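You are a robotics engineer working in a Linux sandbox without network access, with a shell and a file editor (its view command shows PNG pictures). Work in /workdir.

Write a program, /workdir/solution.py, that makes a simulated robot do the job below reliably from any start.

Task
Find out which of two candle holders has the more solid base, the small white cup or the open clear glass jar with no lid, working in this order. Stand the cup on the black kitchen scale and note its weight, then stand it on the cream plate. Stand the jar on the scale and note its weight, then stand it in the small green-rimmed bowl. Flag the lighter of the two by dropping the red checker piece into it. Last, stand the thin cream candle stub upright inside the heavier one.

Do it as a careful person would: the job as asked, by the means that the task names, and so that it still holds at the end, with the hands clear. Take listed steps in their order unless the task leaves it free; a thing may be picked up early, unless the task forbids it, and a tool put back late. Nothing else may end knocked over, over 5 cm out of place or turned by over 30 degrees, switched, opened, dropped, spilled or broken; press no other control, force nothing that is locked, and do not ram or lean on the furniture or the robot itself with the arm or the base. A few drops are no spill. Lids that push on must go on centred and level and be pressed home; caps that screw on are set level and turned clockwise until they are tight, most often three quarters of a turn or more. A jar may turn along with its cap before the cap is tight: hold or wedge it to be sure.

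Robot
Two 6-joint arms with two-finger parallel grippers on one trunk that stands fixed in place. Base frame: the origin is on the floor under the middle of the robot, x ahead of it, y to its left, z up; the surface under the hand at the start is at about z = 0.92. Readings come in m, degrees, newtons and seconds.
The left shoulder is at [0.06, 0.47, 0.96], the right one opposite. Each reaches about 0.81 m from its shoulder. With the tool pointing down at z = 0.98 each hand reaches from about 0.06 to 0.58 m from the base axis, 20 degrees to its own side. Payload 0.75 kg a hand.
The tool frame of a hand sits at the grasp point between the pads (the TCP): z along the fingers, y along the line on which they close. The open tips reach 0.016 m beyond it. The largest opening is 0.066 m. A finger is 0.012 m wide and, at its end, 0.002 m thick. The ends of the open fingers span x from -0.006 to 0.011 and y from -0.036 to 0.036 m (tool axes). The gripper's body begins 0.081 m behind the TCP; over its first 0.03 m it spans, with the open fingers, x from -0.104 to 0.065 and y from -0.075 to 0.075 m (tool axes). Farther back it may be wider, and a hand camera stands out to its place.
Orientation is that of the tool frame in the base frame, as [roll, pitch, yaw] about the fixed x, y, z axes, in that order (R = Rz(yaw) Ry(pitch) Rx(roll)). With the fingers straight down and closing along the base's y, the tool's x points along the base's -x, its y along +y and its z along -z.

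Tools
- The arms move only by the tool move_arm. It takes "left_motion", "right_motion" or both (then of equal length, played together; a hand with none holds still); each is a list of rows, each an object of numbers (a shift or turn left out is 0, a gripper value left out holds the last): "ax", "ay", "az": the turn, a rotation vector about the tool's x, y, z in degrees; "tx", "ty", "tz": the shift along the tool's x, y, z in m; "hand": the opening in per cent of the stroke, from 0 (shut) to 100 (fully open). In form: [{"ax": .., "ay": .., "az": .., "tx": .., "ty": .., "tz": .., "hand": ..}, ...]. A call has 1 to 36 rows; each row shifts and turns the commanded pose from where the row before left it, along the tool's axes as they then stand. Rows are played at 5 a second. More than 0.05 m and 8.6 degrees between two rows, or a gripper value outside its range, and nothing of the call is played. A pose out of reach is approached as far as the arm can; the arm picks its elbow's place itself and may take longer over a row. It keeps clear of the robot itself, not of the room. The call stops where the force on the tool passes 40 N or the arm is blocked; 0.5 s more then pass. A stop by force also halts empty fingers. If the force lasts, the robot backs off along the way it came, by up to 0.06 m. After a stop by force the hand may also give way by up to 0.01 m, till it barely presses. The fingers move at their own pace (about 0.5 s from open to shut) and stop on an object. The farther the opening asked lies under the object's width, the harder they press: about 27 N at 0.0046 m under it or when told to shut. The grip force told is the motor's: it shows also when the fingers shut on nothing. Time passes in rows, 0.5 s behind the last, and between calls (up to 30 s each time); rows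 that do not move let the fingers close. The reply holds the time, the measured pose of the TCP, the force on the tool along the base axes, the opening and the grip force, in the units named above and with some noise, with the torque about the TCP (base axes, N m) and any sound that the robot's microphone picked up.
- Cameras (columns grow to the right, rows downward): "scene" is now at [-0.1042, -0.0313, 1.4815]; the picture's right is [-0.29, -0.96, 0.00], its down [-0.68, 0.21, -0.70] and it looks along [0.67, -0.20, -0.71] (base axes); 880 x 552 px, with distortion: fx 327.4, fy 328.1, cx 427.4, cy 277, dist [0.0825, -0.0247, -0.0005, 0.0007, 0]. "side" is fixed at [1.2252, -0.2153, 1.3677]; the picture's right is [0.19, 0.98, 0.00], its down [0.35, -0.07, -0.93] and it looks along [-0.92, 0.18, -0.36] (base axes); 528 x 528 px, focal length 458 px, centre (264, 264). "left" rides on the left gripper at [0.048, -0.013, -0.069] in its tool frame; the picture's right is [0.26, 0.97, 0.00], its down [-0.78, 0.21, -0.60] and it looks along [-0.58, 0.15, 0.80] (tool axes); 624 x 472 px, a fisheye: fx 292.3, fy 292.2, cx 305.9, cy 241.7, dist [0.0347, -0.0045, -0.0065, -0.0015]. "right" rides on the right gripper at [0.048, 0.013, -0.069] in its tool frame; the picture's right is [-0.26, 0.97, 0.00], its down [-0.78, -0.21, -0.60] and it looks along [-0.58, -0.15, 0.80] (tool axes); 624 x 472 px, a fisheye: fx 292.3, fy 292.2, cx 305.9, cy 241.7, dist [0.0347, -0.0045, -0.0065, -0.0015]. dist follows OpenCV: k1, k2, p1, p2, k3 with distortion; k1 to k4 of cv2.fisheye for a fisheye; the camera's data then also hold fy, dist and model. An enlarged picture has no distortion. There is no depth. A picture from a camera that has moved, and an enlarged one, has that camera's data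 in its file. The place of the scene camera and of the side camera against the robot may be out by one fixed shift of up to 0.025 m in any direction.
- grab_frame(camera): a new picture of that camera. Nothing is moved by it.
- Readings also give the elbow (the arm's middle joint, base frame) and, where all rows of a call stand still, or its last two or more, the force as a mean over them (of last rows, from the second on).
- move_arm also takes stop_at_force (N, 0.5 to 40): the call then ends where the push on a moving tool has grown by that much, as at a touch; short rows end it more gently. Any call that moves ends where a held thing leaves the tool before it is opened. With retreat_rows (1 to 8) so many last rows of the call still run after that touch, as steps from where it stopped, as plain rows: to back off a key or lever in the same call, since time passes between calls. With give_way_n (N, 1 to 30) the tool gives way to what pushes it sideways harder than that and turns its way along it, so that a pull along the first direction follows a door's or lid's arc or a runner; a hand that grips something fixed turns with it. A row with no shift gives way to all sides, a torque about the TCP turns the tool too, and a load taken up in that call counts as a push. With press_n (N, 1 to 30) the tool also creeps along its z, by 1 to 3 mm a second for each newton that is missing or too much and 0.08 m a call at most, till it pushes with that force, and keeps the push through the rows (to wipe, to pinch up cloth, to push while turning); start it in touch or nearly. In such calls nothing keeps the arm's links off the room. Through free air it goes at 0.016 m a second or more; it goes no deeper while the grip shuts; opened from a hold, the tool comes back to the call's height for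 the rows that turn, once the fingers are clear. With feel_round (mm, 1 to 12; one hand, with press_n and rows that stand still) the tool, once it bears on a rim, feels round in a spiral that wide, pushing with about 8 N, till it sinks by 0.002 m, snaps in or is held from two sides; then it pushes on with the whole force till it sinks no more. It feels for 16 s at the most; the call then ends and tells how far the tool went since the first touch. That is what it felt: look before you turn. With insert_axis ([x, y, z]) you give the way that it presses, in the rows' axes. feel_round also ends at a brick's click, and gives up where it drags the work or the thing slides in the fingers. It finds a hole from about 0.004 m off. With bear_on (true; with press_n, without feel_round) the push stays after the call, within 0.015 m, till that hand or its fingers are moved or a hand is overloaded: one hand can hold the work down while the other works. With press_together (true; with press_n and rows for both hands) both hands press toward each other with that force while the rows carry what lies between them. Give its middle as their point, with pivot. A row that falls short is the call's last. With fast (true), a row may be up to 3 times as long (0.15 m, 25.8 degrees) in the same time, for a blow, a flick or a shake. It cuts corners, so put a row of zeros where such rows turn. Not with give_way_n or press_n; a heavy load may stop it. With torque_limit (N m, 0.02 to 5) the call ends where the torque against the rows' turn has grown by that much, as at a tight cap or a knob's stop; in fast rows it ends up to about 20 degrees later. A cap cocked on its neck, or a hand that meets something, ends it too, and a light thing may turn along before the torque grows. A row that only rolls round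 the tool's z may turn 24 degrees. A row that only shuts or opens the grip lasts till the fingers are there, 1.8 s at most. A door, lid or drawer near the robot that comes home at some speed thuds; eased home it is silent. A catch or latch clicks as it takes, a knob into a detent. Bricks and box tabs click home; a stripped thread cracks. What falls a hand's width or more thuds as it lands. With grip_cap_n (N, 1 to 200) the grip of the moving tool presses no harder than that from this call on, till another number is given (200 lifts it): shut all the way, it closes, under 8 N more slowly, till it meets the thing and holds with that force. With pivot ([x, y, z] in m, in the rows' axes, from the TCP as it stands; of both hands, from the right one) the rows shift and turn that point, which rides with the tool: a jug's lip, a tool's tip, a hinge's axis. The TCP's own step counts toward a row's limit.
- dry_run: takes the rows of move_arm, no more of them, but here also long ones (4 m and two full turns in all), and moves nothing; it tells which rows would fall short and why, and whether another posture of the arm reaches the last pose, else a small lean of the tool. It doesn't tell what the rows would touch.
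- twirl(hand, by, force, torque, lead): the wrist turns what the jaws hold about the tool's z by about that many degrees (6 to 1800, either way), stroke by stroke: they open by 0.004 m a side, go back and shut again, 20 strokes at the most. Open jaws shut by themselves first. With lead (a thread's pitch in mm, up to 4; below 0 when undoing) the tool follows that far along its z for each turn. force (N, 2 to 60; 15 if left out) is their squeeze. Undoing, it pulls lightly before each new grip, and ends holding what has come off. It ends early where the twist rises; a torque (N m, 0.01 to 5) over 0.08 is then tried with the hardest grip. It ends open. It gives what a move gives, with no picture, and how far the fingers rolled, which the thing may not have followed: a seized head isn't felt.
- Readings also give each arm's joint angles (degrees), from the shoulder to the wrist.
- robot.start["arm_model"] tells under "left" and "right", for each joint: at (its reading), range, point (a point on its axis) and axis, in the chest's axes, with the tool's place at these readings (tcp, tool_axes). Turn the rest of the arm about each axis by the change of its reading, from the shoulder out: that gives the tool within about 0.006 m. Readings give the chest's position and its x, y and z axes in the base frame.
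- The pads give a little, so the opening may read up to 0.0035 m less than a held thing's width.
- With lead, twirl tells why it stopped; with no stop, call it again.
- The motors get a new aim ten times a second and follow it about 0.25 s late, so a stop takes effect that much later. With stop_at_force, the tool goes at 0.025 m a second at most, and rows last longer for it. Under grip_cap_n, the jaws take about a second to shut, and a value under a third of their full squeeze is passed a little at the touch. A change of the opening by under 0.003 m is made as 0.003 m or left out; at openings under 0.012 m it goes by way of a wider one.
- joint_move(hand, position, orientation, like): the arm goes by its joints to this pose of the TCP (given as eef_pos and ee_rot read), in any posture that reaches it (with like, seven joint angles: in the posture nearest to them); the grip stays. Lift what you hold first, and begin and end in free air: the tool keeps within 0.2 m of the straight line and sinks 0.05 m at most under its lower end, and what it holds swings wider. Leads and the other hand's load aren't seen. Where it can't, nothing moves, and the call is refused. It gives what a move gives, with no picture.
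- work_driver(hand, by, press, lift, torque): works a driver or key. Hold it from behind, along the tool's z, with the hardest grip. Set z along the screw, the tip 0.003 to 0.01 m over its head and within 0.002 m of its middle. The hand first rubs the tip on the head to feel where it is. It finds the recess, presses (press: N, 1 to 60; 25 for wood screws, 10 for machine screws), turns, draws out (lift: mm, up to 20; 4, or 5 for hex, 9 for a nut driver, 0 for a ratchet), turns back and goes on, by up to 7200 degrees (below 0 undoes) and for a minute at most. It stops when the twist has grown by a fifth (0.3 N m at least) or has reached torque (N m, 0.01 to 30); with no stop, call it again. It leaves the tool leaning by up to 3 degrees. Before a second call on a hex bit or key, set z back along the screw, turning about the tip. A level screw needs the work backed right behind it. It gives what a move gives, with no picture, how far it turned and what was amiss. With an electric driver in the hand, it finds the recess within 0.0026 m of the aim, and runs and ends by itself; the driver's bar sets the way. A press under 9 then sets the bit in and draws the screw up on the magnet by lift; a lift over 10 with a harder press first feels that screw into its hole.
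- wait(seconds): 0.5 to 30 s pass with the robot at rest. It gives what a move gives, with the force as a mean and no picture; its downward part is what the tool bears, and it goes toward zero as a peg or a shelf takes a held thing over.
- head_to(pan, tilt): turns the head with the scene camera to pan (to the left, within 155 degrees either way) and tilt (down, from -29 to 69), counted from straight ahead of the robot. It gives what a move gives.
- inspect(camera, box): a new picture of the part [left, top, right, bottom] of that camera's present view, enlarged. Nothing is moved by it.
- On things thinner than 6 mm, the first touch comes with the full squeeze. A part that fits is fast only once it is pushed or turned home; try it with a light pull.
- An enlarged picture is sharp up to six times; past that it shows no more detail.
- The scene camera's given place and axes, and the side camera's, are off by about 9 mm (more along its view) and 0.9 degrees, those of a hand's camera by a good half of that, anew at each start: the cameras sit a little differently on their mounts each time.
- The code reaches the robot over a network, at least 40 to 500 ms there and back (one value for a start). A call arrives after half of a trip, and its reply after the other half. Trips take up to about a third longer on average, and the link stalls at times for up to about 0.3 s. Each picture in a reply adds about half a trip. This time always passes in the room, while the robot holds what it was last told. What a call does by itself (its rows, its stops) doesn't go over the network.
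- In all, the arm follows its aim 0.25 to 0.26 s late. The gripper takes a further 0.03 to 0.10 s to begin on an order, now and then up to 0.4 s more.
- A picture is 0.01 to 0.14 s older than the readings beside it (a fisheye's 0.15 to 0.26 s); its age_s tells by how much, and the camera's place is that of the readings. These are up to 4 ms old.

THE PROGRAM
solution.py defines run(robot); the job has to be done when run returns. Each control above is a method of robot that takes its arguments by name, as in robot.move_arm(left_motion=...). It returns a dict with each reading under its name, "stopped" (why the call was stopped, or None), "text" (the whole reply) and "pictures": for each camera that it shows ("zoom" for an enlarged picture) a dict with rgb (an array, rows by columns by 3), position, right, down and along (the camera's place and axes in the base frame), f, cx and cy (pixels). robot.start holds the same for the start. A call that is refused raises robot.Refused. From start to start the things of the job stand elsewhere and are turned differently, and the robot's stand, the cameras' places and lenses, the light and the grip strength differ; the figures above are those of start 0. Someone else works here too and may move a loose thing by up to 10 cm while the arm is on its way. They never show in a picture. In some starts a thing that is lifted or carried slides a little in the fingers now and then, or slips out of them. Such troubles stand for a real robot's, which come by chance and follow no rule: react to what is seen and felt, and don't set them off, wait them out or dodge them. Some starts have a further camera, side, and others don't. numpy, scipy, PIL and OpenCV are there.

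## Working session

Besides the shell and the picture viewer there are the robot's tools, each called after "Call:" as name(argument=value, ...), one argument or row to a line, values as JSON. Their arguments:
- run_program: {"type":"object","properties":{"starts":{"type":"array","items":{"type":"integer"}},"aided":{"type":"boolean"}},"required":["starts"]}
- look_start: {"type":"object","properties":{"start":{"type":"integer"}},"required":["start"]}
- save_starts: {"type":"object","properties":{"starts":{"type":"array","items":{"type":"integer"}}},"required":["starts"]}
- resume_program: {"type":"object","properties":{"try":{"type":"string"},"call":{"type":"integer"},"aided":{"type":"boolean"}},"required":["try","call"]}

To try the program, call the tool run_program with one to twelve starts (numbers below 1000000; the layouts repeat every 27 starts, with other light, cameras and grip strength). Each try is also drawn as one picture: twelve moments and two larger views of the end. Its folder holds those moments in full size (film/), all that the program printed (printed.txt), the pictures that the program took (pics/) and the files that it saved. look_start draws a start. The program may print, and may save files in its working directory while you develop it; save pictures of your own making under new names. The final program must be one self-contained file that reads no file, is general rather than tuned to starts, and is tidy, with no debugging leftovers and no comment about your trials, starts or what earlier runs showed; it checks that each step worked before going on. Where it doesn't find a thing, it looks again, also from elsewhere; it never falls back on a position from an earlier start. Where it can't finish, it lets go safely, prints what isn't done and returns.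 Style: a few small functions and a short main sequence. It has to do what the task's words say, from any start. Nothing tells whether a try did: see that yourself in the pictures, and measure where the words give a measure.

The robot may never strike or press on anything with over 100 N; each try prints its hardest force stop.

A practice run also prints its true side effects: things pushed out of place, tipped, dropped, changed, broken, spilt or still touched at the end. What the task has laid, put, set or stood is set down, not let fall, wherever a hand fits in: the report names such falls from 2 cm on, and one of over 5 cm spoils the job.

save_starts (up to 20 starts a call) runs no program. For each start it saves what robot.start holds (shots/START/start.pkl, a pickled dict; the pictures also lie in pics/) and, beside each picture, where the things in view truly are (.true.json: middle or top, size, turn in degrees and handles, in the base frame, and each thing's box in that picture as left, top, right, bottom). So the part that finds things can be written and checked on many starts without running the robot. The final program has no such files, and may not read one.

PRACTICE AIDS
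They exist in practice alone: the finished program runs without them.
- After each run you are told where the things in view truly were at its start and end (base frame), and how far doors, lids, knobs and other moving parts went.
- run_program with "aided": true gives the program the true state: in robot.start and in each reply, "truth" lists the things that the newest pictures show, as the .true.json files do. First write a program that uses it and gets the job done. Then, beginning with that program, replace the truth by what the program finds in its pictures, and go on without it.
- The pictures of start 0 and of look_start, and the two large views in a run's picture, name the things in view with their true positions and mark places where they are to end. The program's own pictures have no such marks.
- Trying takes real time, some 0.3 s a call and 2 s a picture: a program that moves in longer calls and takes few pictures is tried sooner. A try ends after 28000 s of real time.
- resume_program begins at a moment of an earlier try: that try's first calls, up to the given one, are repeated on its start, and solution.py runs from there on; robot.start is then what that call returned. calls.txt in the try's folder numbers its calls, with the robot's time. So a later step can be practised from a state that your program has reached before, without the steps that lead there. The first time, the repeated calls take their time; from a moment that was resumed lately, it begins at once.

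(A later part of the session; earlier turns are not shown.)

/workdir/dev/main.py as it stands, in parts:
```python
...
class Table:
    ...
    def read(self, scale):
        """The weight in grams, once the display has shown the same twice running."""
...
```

```bash
cd /workdir; sed -n 420,1000p dev/main.py; cat dev/rec2.py
```

```text
        lean = 0.07 if thing.mouth else 0.02
        rise = 0 if thing.name == "candle" else 0.012
        top, turn, match = self.view().find(thing, thing.top, (spread, spread, rise), (lean, lean, 0))
        if match < thing.least_match:
            raise Setback(f"the {thing.name} is not where it was")
        thing.top = self.straighten(top, turn) if thing.mouth and thing.grips else top

    def find_camera(self):
        """Finds the camera's true place on the hand from the outline of the open fingers."""
        lines = (FINGER_OUTLINE + [0, self.width / 2, 0])[[[1, 0], [2, 1], [4, 3]]]
        lines = np.concatenate([lines, lines[:, ::-1] * [1, -1, 1]])
        points = np.linspace(lines[:, 0], lines[:, 1], 16, axis=1)
        for yaw in (0.4, -0.4, 0):
            view, axes = self.view(hide_fingers=False), self.rot.as_matrix().T
            edges = view.edges(DARK)
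            shift, match = search(lambda shifts: view.match(edges, (points - shifts[:, None, None]) @ axes + self.pos),
                                  np.full(3, 0.02), 30000)
            if match > 0.5:
                self.camera_shift = shift
                return
            self.move(self.pos, pointing(yaw, 0))
        raise Setback(f"the {self.side} camera does not show the fingers")

    def align(self, scale):
        """Makes this hand agree with the head's camera on where the scale is."""
        for height in (0.17, 0.2, 0.14):
            rot = pointing(self.bearing(scale.top), 0.7)
            self.reach(scale.top + way_out(rot) * height, rot, 0.15, 0.02)
            top, turn, match = self.view().find(scale, scale.top, (0.07, 0.07, 0.03), (0.14,) * 3, heading(scale.yaw))
            if match > scale.least_match:
                top = self.straighten(top, turn * heading(-scale.yaw))
                self.offset = (scale.top - top) * [1, 1, 0]
                return
        raise Setback(f"the {self.side} camera does not show the scale")


class Table:
    """The things of the job as the head's camera sees them."""

    def __init__(self, robot, arms):
        self.robot, self.arms, self.things = robot, arms, describe_things()
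        self.eye_rise = 0
        self.turn_head(0)

    def turn_head(self, pan):
        self.robot.head_to(pan=pan, tilt=45)
        self.wide = View(self.robot.grab_frame(camera="scene")["pictures"]["scene"])

    def zoom(self, middle, half):
        pixels = self.wide.project(middle + np.array(list(product((-1, 0, 1), repeat=3))) * half)
        rows, columns, _ = self.wide.colour.shape
        box = np.clip([pixels.real.min(), pixels.imag.min(), pixels.real.max(), pixels.imag.max()],
                      0, [columns - 1, rows - 1] * 2)
        view = View(self.robot.inspect(camera="scene", box=[int(edge) for edge in box])["pictures"]["zoom"])
        view.eye = view.eye + UP * self.eye_rise
        return view

    def views(self):
        """Pictures of the table: the whole of it, then its halves, then from each hand."""
        yield self.zoom(AREA_MIDDLE + UP * 0.04, AREA_HALF * 0.85 + UP * 0.06)
        for side in (1, -1):
            yield self.zoom(AREA_MIDDLE + [0, 0.22 * side, 0.04], [0.3, 0.3, 0.06])
        for arm, height in product(self.arms, (0.22, 0.3)):
            rot = pointing(arm.bearing(AREA_MIDDLE), 0.5)
            arm.reach(AREA_MIDDLE + way_out(rot) * height - rot.apply(UP) * [0.15, 0.15, 0], rot, 0.15, 0.02)
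            view = arm.view()
            arm.go_home()
            yield view

    def survey(self, *needed):
        """Finds everything anew, and looks further for as long as a needed thing is missing."""
        missing = self.things
        for view in self.views():
            missing = [thing for thing in missing if not self.locate(view, thing) and thing in needed]
            if not missing:
                return
        raise Setback("cannot find the " + " or the ".join(thing.name for thing in missing))

    def locate(self, view, thing):
        """Finds the thing and what it stands on; where it was before goes first if it matches as well."""
        rise, turns = (0.035, (0, 0, 0.2)) if any(thing.box) else (0.012, (0, 0, 0))
        top, turn, match = view.find(thing, AREA_MIDDLE + UP * thing.height, AREA_HALF + UP * rise, turns)
        if thing.top is not None:
            nearby = view.find(thing, thing.top, (0.025, 0.025, rise), turns)
            top, turn, match = nearby if 1.3 * nearby[2] > match else (top, turn, match)
        if match < thing.least_match:
            return False
        if any(thing.box) and thing.top is None:
            self.eye_rise = TABLE + thing.height - top[2]
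            view.eye, top = view.eye + UP * self.eye_rise, top + UP * self.eye_rise
        thing.top, thing.under = view.at_height(top, TABLE + thing.height), None
        for other in self.others(thing):
            seated = view.at_height(top, other.seat()[2] + thing.height)
            if other.mouth > thing.radius and norm((seated - other.seat())[:2]) < other.mouth - thing.radius + 0.005:
                thing.top, thing.under = seated, other
        thing.yaw = view.handle_yaw(thing) if len(thing.handle()) else turn.as_rotvec()[2]
        return True

    def others(self, *things):
        return [other for other in self.things if other not in things and other.top is not None]

    def read(self, scale):
        """The weight in grams, once the display has shown the same twice running."""
        middle, last = scale.top + heading(scale.yaw).apply([-0.086, 0, 0]), None
        for _ in range(ATTEMPTS):
            text = self.zoom(middle, [0.04, 0.06, 0]).text(middle, scale.yaw)
            grams = int(text[:-1]) if text[:-1].isdigit() and text.endswith("g") else None
            if grams and last and abs(grams - last) <= 1:
                return grams
            last = grams
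            self.robot.wait(seconds=1)
        raise Setback("the scale shows no steady weight")


class Carry:
    """One way of taking a thing to a place: which arm, which grip, and how the hand is turned."""

    def __init__(self, table, thing, place, arm, grip, swing, tilt):
        self.table, self.thing, self.place, self.arm, self.grip = table, thing, place, arm, grip
        yaw = arm.bearing(thing.top) + swing
        self.pick_rot, self.put_rot = pointing(yaw, tilt), pointing(arm.bearing(place.seat()), tilt)
        self.hold = NIP - self.pick_rot.inv().apply(heading(yaw).apply(grip.spot))
        self.awkward = grip.cost + 0.8 * tilt + 0.4 * abs(swing)

    def hand_at(self, top, rot):
        return top - rot.apply(self.hold)

    def hand_points(self, top, rot):
        return self.hand_at(top, rot) + rot.apply(np.vstack(fingers(0.00066 * self.grip.opening) + [HAND_BODY]))

    def goal(self):
        """Where the thing's top is to be let go, and whether the fingers get deep enough to stand it."""
        top = self.place.seat() + UP * self.thing.height
        dip = (self.place.mouth - self.thing.radius - 0.009) / 0.42
        short = self.place.top[2] - dip - (top[2] + self.grip.spot[2])
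        return top + UP * max(short, 0), short <= 0

    def cost(self):
        cost = self.awkward
        for top, rot in (self.thing.top, self.pick_rot), (self.goal()[0], self.put_rot):
            stages = [top + way_out(rot) * height for height in (0, 0.03, 0.1)]
            cost += max(self.arm.strain(self.hand_at(stage, rot), rot) for stage in stages[::2])
            points = np.vstack([self.hand_points(stage, rot) for stage in stages[:2]])
            gaps = [other.distance(points).min() - 0.012 for other in self.table.others(self.thing)
                    if not (other is self.place and other.grips and rot is self.put_rot)]
            gaps.append(self.hand_points(top, rot)[-len(HAND_BODY):, 2].min() - TABLE - 0.012)
            if rot is self.pick_rot:
                gaps += [norm(points - point, axis=1).min() - 0.022 for point in self.thing.handle()]
            cost += (min(0, *gaps) / 0.008) ** 2
        return cost

    def check_hold(self):
        """Makes sure of the grip, and measures how a wide thing hangs in it; gives its lean."""
        arm = self.arm
        if not arm.holds(self.grip):
            raise Setback(f"the {self.thing.name} is not in the fingers")
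        if self.thing.mouth:
            top, turn, match = arm.view().find(self.thing, arm.pos + arm.rot.apply(self.hold), (0.012,) * 3,
                                               (0.35, 0.35, 0))
            if match > self.thing.least_match:
                self.hold = arm.rot.inv().apply(top - arm.pos)
                return turn
        return LEVEL

    def pick(self):
        """Comes down in stages, looking at the thing from each, and grips it."""
        arm, thing, rot, depth = self.arm, self.thing, self.pick_rot, -self.grip.spot[2]
        far = max(0.08, TABLE + 0.15 - self.hand_at(thing.top, rot)[2])
        arm.reach(self.hand_at(thing.top, rot) + way_out(rot) * far, rot, 0.15, 0.01)
        arm.look(thing, 0.03)
        arm.grip(self.grip.opening)
        for height in (depth + 0.018, depth / 2):
            arm.reach(self.hand_at(thing.top, rot) + way_out(rot) * height, rot)
            arm.look(thing, 0.012)
        arm.reach(self.hand_at(thing.top, rot), rot)
        arm.grip(0)
        self.hold[::2] = arm.rot.inv().apply(thing.top - arm.pos)[::2]

    def travel(self, goal, rot):
        """Lifts the thing clear of all that is on the way and brings it over the goal."""
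        arm, thing = self.arm, self.thing
        start = arm.pos + arm.rot.apply(self.hold)
        around = np.array([heading(n * np.pi / 6).apply([1, 0, 0]) for n in range(12)])
        body = np.vstack([around * thing.radius - UP * thing.height,
                          around * (0.07 if len(thing.handle()) else 0) - UP * 0.75 * thing.height])
        shape = np.vstack([body, self.hand_points(0 * UP, arm.rot), self.hand_points(0 * UP, rot)])
        swept = (np.linspace(start, goal, 30)[:, None] * [1, 1, 0] + shape).reshape(-1, 3)
        height = max(start[2], goal[2]) + 0.015
        for other in self.table.others(thing):
            passing = swept[other.distance(swept) < 0.02, 2]
            height = max(height, other.top[2] + 0.015 - passing.min(initial=1))
        arm.reach(arm.pos + UP * (height - start[2]), arm.rot, 0.05, 0.004)
        self.check_hold()
        arm.reach(self.hand_at(np.r_[goal[:2], height], rot), rot, 0.1, 0.004)

    def lower(self, goal, stand):
        """Levels the thing, brings it down to the goal and lets go."""
        arm = self.arm
        lean = self.check_hold()
        rot = lean.inv() * arm.rot if lean.magnitude() > 0.05 else arm.rot
        pos = self.hand_at(goal, rot)
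        arm.reach(np.r_[pos[:2], arm.pos[2]], rot, tolerance=0.003)
        arm.reach(pos + UP * (0.007 if stand else 0), rot, tolerance=0.003)
        if not arm.holds(self.grip) or stand and not arm.touch_down(0.02):
            raise Setback(f"the {self.thing.name} did not come to stand")
        self.let_go()

    def let_go(self):
        arm = self.arm
        arm.grip(self.grip.release)
        arm.move(arm.pos + way_out(arm.rot) * 0.05, arm.rot, 0.04)
        arm.grip(100)

    def put(self):
        thing, place = self.thing, self.place
        self.travel(self.goal()[0], self.put_rot)
        if not any(place.box):
            self.arm.look(place, 0.03)
        self.lower(*self.goal())
        seated = place.seat() + UP * thing.height
        slack = place.mouth - thing.radius + 0.004
        thing.top, _, match = self.arm.view().find(thing, seated, (slack, slack, 0.006), (0.06, 0.06, 0))
        if match < thing.least_match:
            raise Setback(f"the {thing.name} is not seen at the {place.name}")

    def run(self):
        """Does the carry. After a setback, what is still held goes back to where it stood."""
        try:
            self.pick()
            self.put()
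        except Setback:
            if self.arm.holds(self.grip):
                self.travel(self.thing.top, self.pick_rot)
                self.lower(self.thing.top, True)
            else:
                self.let_go()
            raise
        finally:
            self.arm.go_home()


def plan(table, thing, place):
    """The best carry, or None if no arm reaches both ends."""
    options = product(table.arms, thing.grips, np.radians(np.arange(-60, 61, 12)), np.radians(np.arange(6, 65, 4)))
    best = min((Carry(table, thing, place, *option) for option in options), key=Carry.cost)
    return best if best.cost() < 9 else None


def bring(table, thing, place):
    """Takes the thing to the place, by way of the scale if it has to change hands."""
    for _ in range(ATTEMPTS):
        table.survey(thing, place)
        if thing.under is place:
            return
        carry = plan(table, thing, place) or plan(table, thing, table.things[0])
        if carry is None:
            raise Setback(f"the {thing.name} is out of reach")
        try:
            carry.run()
            if carry.place is place:
                return
        except (Setback, table.robot.Refused) as setback:
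            print(f"Looking again: {setback}.")
    raise Setback(f"the {thing.name} did not get to the {place.name}")


def get_ready(robot):
    arms = [Arm(robot, side) for side in ("left", "right")]
    for arm in arms:
        arm.go_home()
        arm.grip(100)
        arm.find_camera()
    table = Table(robot, arms)
    table.survey(table.things[0])
    for arm in arms:
        arm.align(table.things[0])
        arm.go_home()
    return table


def run(robot):
    to_do = ["weigh the cup and stand it on the plate", "weigh the jar and stand it in the bowl",
             "drop the checker into the lighter", "stand the candle in the heavier"]
    try:
        table = get_ready(robot)
        scale, plate, bowl, jar, cup, checker, candle = table.things
        grams = {}
        for holder, place in (cup, plate), (jar, bowl):
            bring(table, holder, scale)
            grams[holder] = table.read(scale)
            print(f"The {holder.name} weighs {grams[holder]} g.")
            bring(table, holder, place)
            to_do.pop(0)
        for thing, holder in zip((checker, candle), sorted(grams, key=grams.get)):
            bring(table, thing, holder)
            to_do.pop(0)
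        print(f"The {max(grams, key=grams.get).name} has the more solid base.")
    except (Setback, robot.Refused) as setback:
        print(f"Stopped: {setback}. Not done: {'; '.join(to_do)}.")


# ---- development recorder (never part of the final program) ----
import pickle as _pk, traceback as _tb
_dbg = open('debug.txt', 'w')
def _log(*a): print(*a, file=_dbg, flush=True)
def _mm(v): return '[' + ' '.join('%.1f' % (x * 1000) for x in v) + ']'
class Recorder:
    def __init__(s, robot):
        s._r = robot; s.start = robot.start; s.Refused = robot.Refused; s.n = 0; s.log = []; s.tag = ''
        s.truth = {t['name']: t for t in robot.start.get('truth', [])}
        s.last = {k: v for k, v in robot.start.items() if k not in ('pictures', 'text', 'truth')}
    def __getattr__(s, name):
        f = getattr(s._r, name)
        def call(**k):
            s.n += 1
            r = f(**k)
            fresh = {t['name']: t for t in r.get('truth', [])}
            s.truth = {**s.truth, **fresh}
            s.last = {**s.last, **{a: v for a, v in r.items() if a not in ('pictures', 'text', 'truth')}}
            if r.get('stopped'): _log('STOP', s.n, r['stopped'][:110])
            for a, v in r.items():
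                if 'sound' in a or 'heard' in a: _log('SOUND', s.n, a, v)
            s.log.append(dict(n=s.n, name=name, args=k, tag=s.tag, read=s.last, truth=s.truth, fresh=list(fresh), pics=list(r.get('pictures', {})), finds=[]))
            return r
        return call
def _wrap(cls, name, after=None, before=None):
    f = getattr(cls, name)
    def g(self, *a, **k):
        b = before(self, *a, **k) if before else None
        r = f(self, *a, **k)
        if after: after(self, r, b, *a, **k)
        return r
    setattr(cls, name, g)
_N = dict(cup='espresso cup', jar='mason jar', plate='side plate', bowl='pudding basin', checker='checker', candle='candle stub', scale='kitchen scale')
def _found(v, r, b, thing, top, shifts, *a, **k):
    e = [e for e in REC.log if e['pics']][-1]; e['finds'].append(dict(name=thing.name, top=r[0], turn=r[1].as_rotvec(), match=r[2], eye=v.eye, axes=v.axes, guess=top, shifts=shifts))
    t = REC.truth.get(_N[thing.name]); s = ''
    if t and 'centre' in t:
        p = np.array(t['centre']) + UP * thing.height / 2 - (heading(np.radians(t['yaw'])).apply([0.0195, 0, 0]) if thing.name == 'cup' else 0); s = f"TRUE {_mm(p)} tilt {t.get('tilt')} yaw {t.get('yaw')}"
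    _log(' ', 'scene' if e['args']['camera'] == 'scene' else 'find', e['n'], thing.name, _mm(r[0]), 'd', _mm(r[0] - top), np.round(r[1].as_rotvec(degrees=True), 1), 'm %.2f' % r[2], s)
_wrap(View, 'find', _found)
_wrap(View, 'text', lambda v, r, b, *a: _log('text', r))
_wrap(Arm, 'move', lambda s, r, b, pos, rot, *a, **k: _log('    mv', REC.n, s.side[0], s.reply['time'], 'd', _mm(pos - b), 'err', _mm(s.pos - pos), '%.1f' % np.degrees((s.rot * rot.inv()).magnitude()), 'F', s.reply[s.side + '_force'], 'w', s.width), lambda s, *a, **k: s.pos)
_wrap(Arm, 'grip', lambda s, r, b, o: _log('  grip', REC.n, o, s.width, s.reply[s.side + '_finger_force'], 'shift', _mm(s.pos - b)), lambda s, *a: s.pos)
_wrap(Arm, 'align', lambda s, r, b, *a: _log('align', s.side, 'cam', _mm(s.camera_shift), 'offset', _mm(s.offset), np.round(s.skew.as_rotvec(degrees=True), 1)))
_wrap(Arm, 'touch_down', lambda s, r, b, *a: _log('  touch', r, _mm(s.pos - b)), lambda s, *a: s.pos)
def _carry(s):
    z = s.pick_rot.apply(UP); yaw = np.arctan2(z[1], z[0])
    _log('CARRY', REC.n, s.thing.name, s.place.name, s.arm.side, s.grip.spot, 'tilt %.0f swing %.0f handle %.0f cost %.2f' % (np.degrees(np.arccos(-z[2])), np.degrees(yaw - s.arm.bearing(s.thing.top)), (np.degrees(s.thing.yaw - yaw) + 180) % 360 - 180, s.cost()), 'skew', np.round(s.arm.skew.as_rotvec(degrees=True), 1))
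_wrap(Carry, 'run', None, _carry)
for _m in ('pick', 'travel', 'lower', 'let_go'):
    _wrap(Carry, _m, None, lambda s, *a, _m=_m, **k: (setattr(REC, 'tag', f'{_m} {s.thing.name} {s.place.name}'), _log(' ' + _m)))
_init = Setback.__init__
Setback.__init__ = lambda s, m: (_log('SETBACK', REC.n, m), _init(s, m))[1]
_run = run
def run(robot):
    global REC
    REC = Recorder(robot)
    try: _run(REC)
    finally: _pk.dump(REC.log, open('log.pkl', 'wb'))
```

```bash
cd /workdir; cat dev/main.py dev/rec2.py > solution.py; python -c "import ast;ast.parse(open('solution.py').read())"; ls runs
```

```text
003_start0
004_start3
005_start1
006_start2
007_start5
008_start8
009_start13
010_start47
011_start3
012_start11
012_start3
012_start8
013_start3
014_start0
014_start1
014_start10
014_start11
014_start15
014_start18
014_start2
014_start6
014_start7
014_start8
015_start0
```

Call:
run_program(
  starts=[3],
  aided=true,
)

```text
start 3: the program ran to its end; ended at 292 s after 199 calls; force stops 0; side effects: none; picture: runs/016_start3/film.png
truly, at the start (base frame, m): espresso cup middle [0.58, -0.063, 0.949], turned -120.0 degrees; kitchen scale pan top [0.388, -0.02, 0.938], turned -90.0 degrees; side plate middle [0.43, 0.2, 0.932], turned -82.0 degrees; mason jar middle [0.564, -0.247, 0.964], turned 78.0 degrees; pudding basin middle [0.38, -0.198, 0.943], turned 26.0 degrees; checker middle [0.293, -0.315, 0.924], turned -150.0 degrees; candle stub middle [0.245, 0.163, 0.952], turned 67.0 degrees; egg scale middle [0.42, 0.4, 0.962], turned 0.0 degrees; egg scale pan middle [0.468, 0.4, 0.967], slid to 0.0001 (shut 0.0, open 0.006); kitchen scale tare button middle [0.284, -0.075, 0.939], slid to -0.0 (shut 0.0, open 0.002); kitchen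 scale middle [0.37, -0.02, 0.929], turned -90.0 degrees
truly, at the end (base frame, m): espresso cup middle [0.428, 0.183, 0.954], turned -91.0 degrees; kitchen scale pan top [0.388, -0.02, 0.938], turned -90.0 degrees; side plate middle [0.43, 0.2, 0.932], turned -82.0 degrees; mason jar middle [0.383, -0.198, 0.971], turned 94.0 degrees; pudding basin middle [0.38, -0.198, 0.943], turned 26.0 degrees; checker middle [0.383, -0.197, 0.935], turned -143.0 degrees; candle stub middle [0.43, 0.202, 0.963], turned 90.0 degrees; egg scale middle [0.42, 0.4, 0.962], turned 0.0 degrees; egg scale pan middle [0.468, 0.4, 0.967], slid to 0.0001 (shut 0.0, open 0.006); kitchen scale tare button middle [0.284, -0.075, 0.939], slid to -0.0 (shut 0.0, open 0.002)
truly, parts that move: egg scale pan slides from 0 (shut) to 6 (open) mm: 0.1 at the start, 0.1 to 0.1 on the way, 0.1 at the end; kitchen scale tare button slides from 0 (shut) to 2 (open) mm: -0 at the start, -0 to -0 on the way, -0 at the end
The cup weighs 149 g.
The jar weighs 132 g.
The cup has the more solid base.
```

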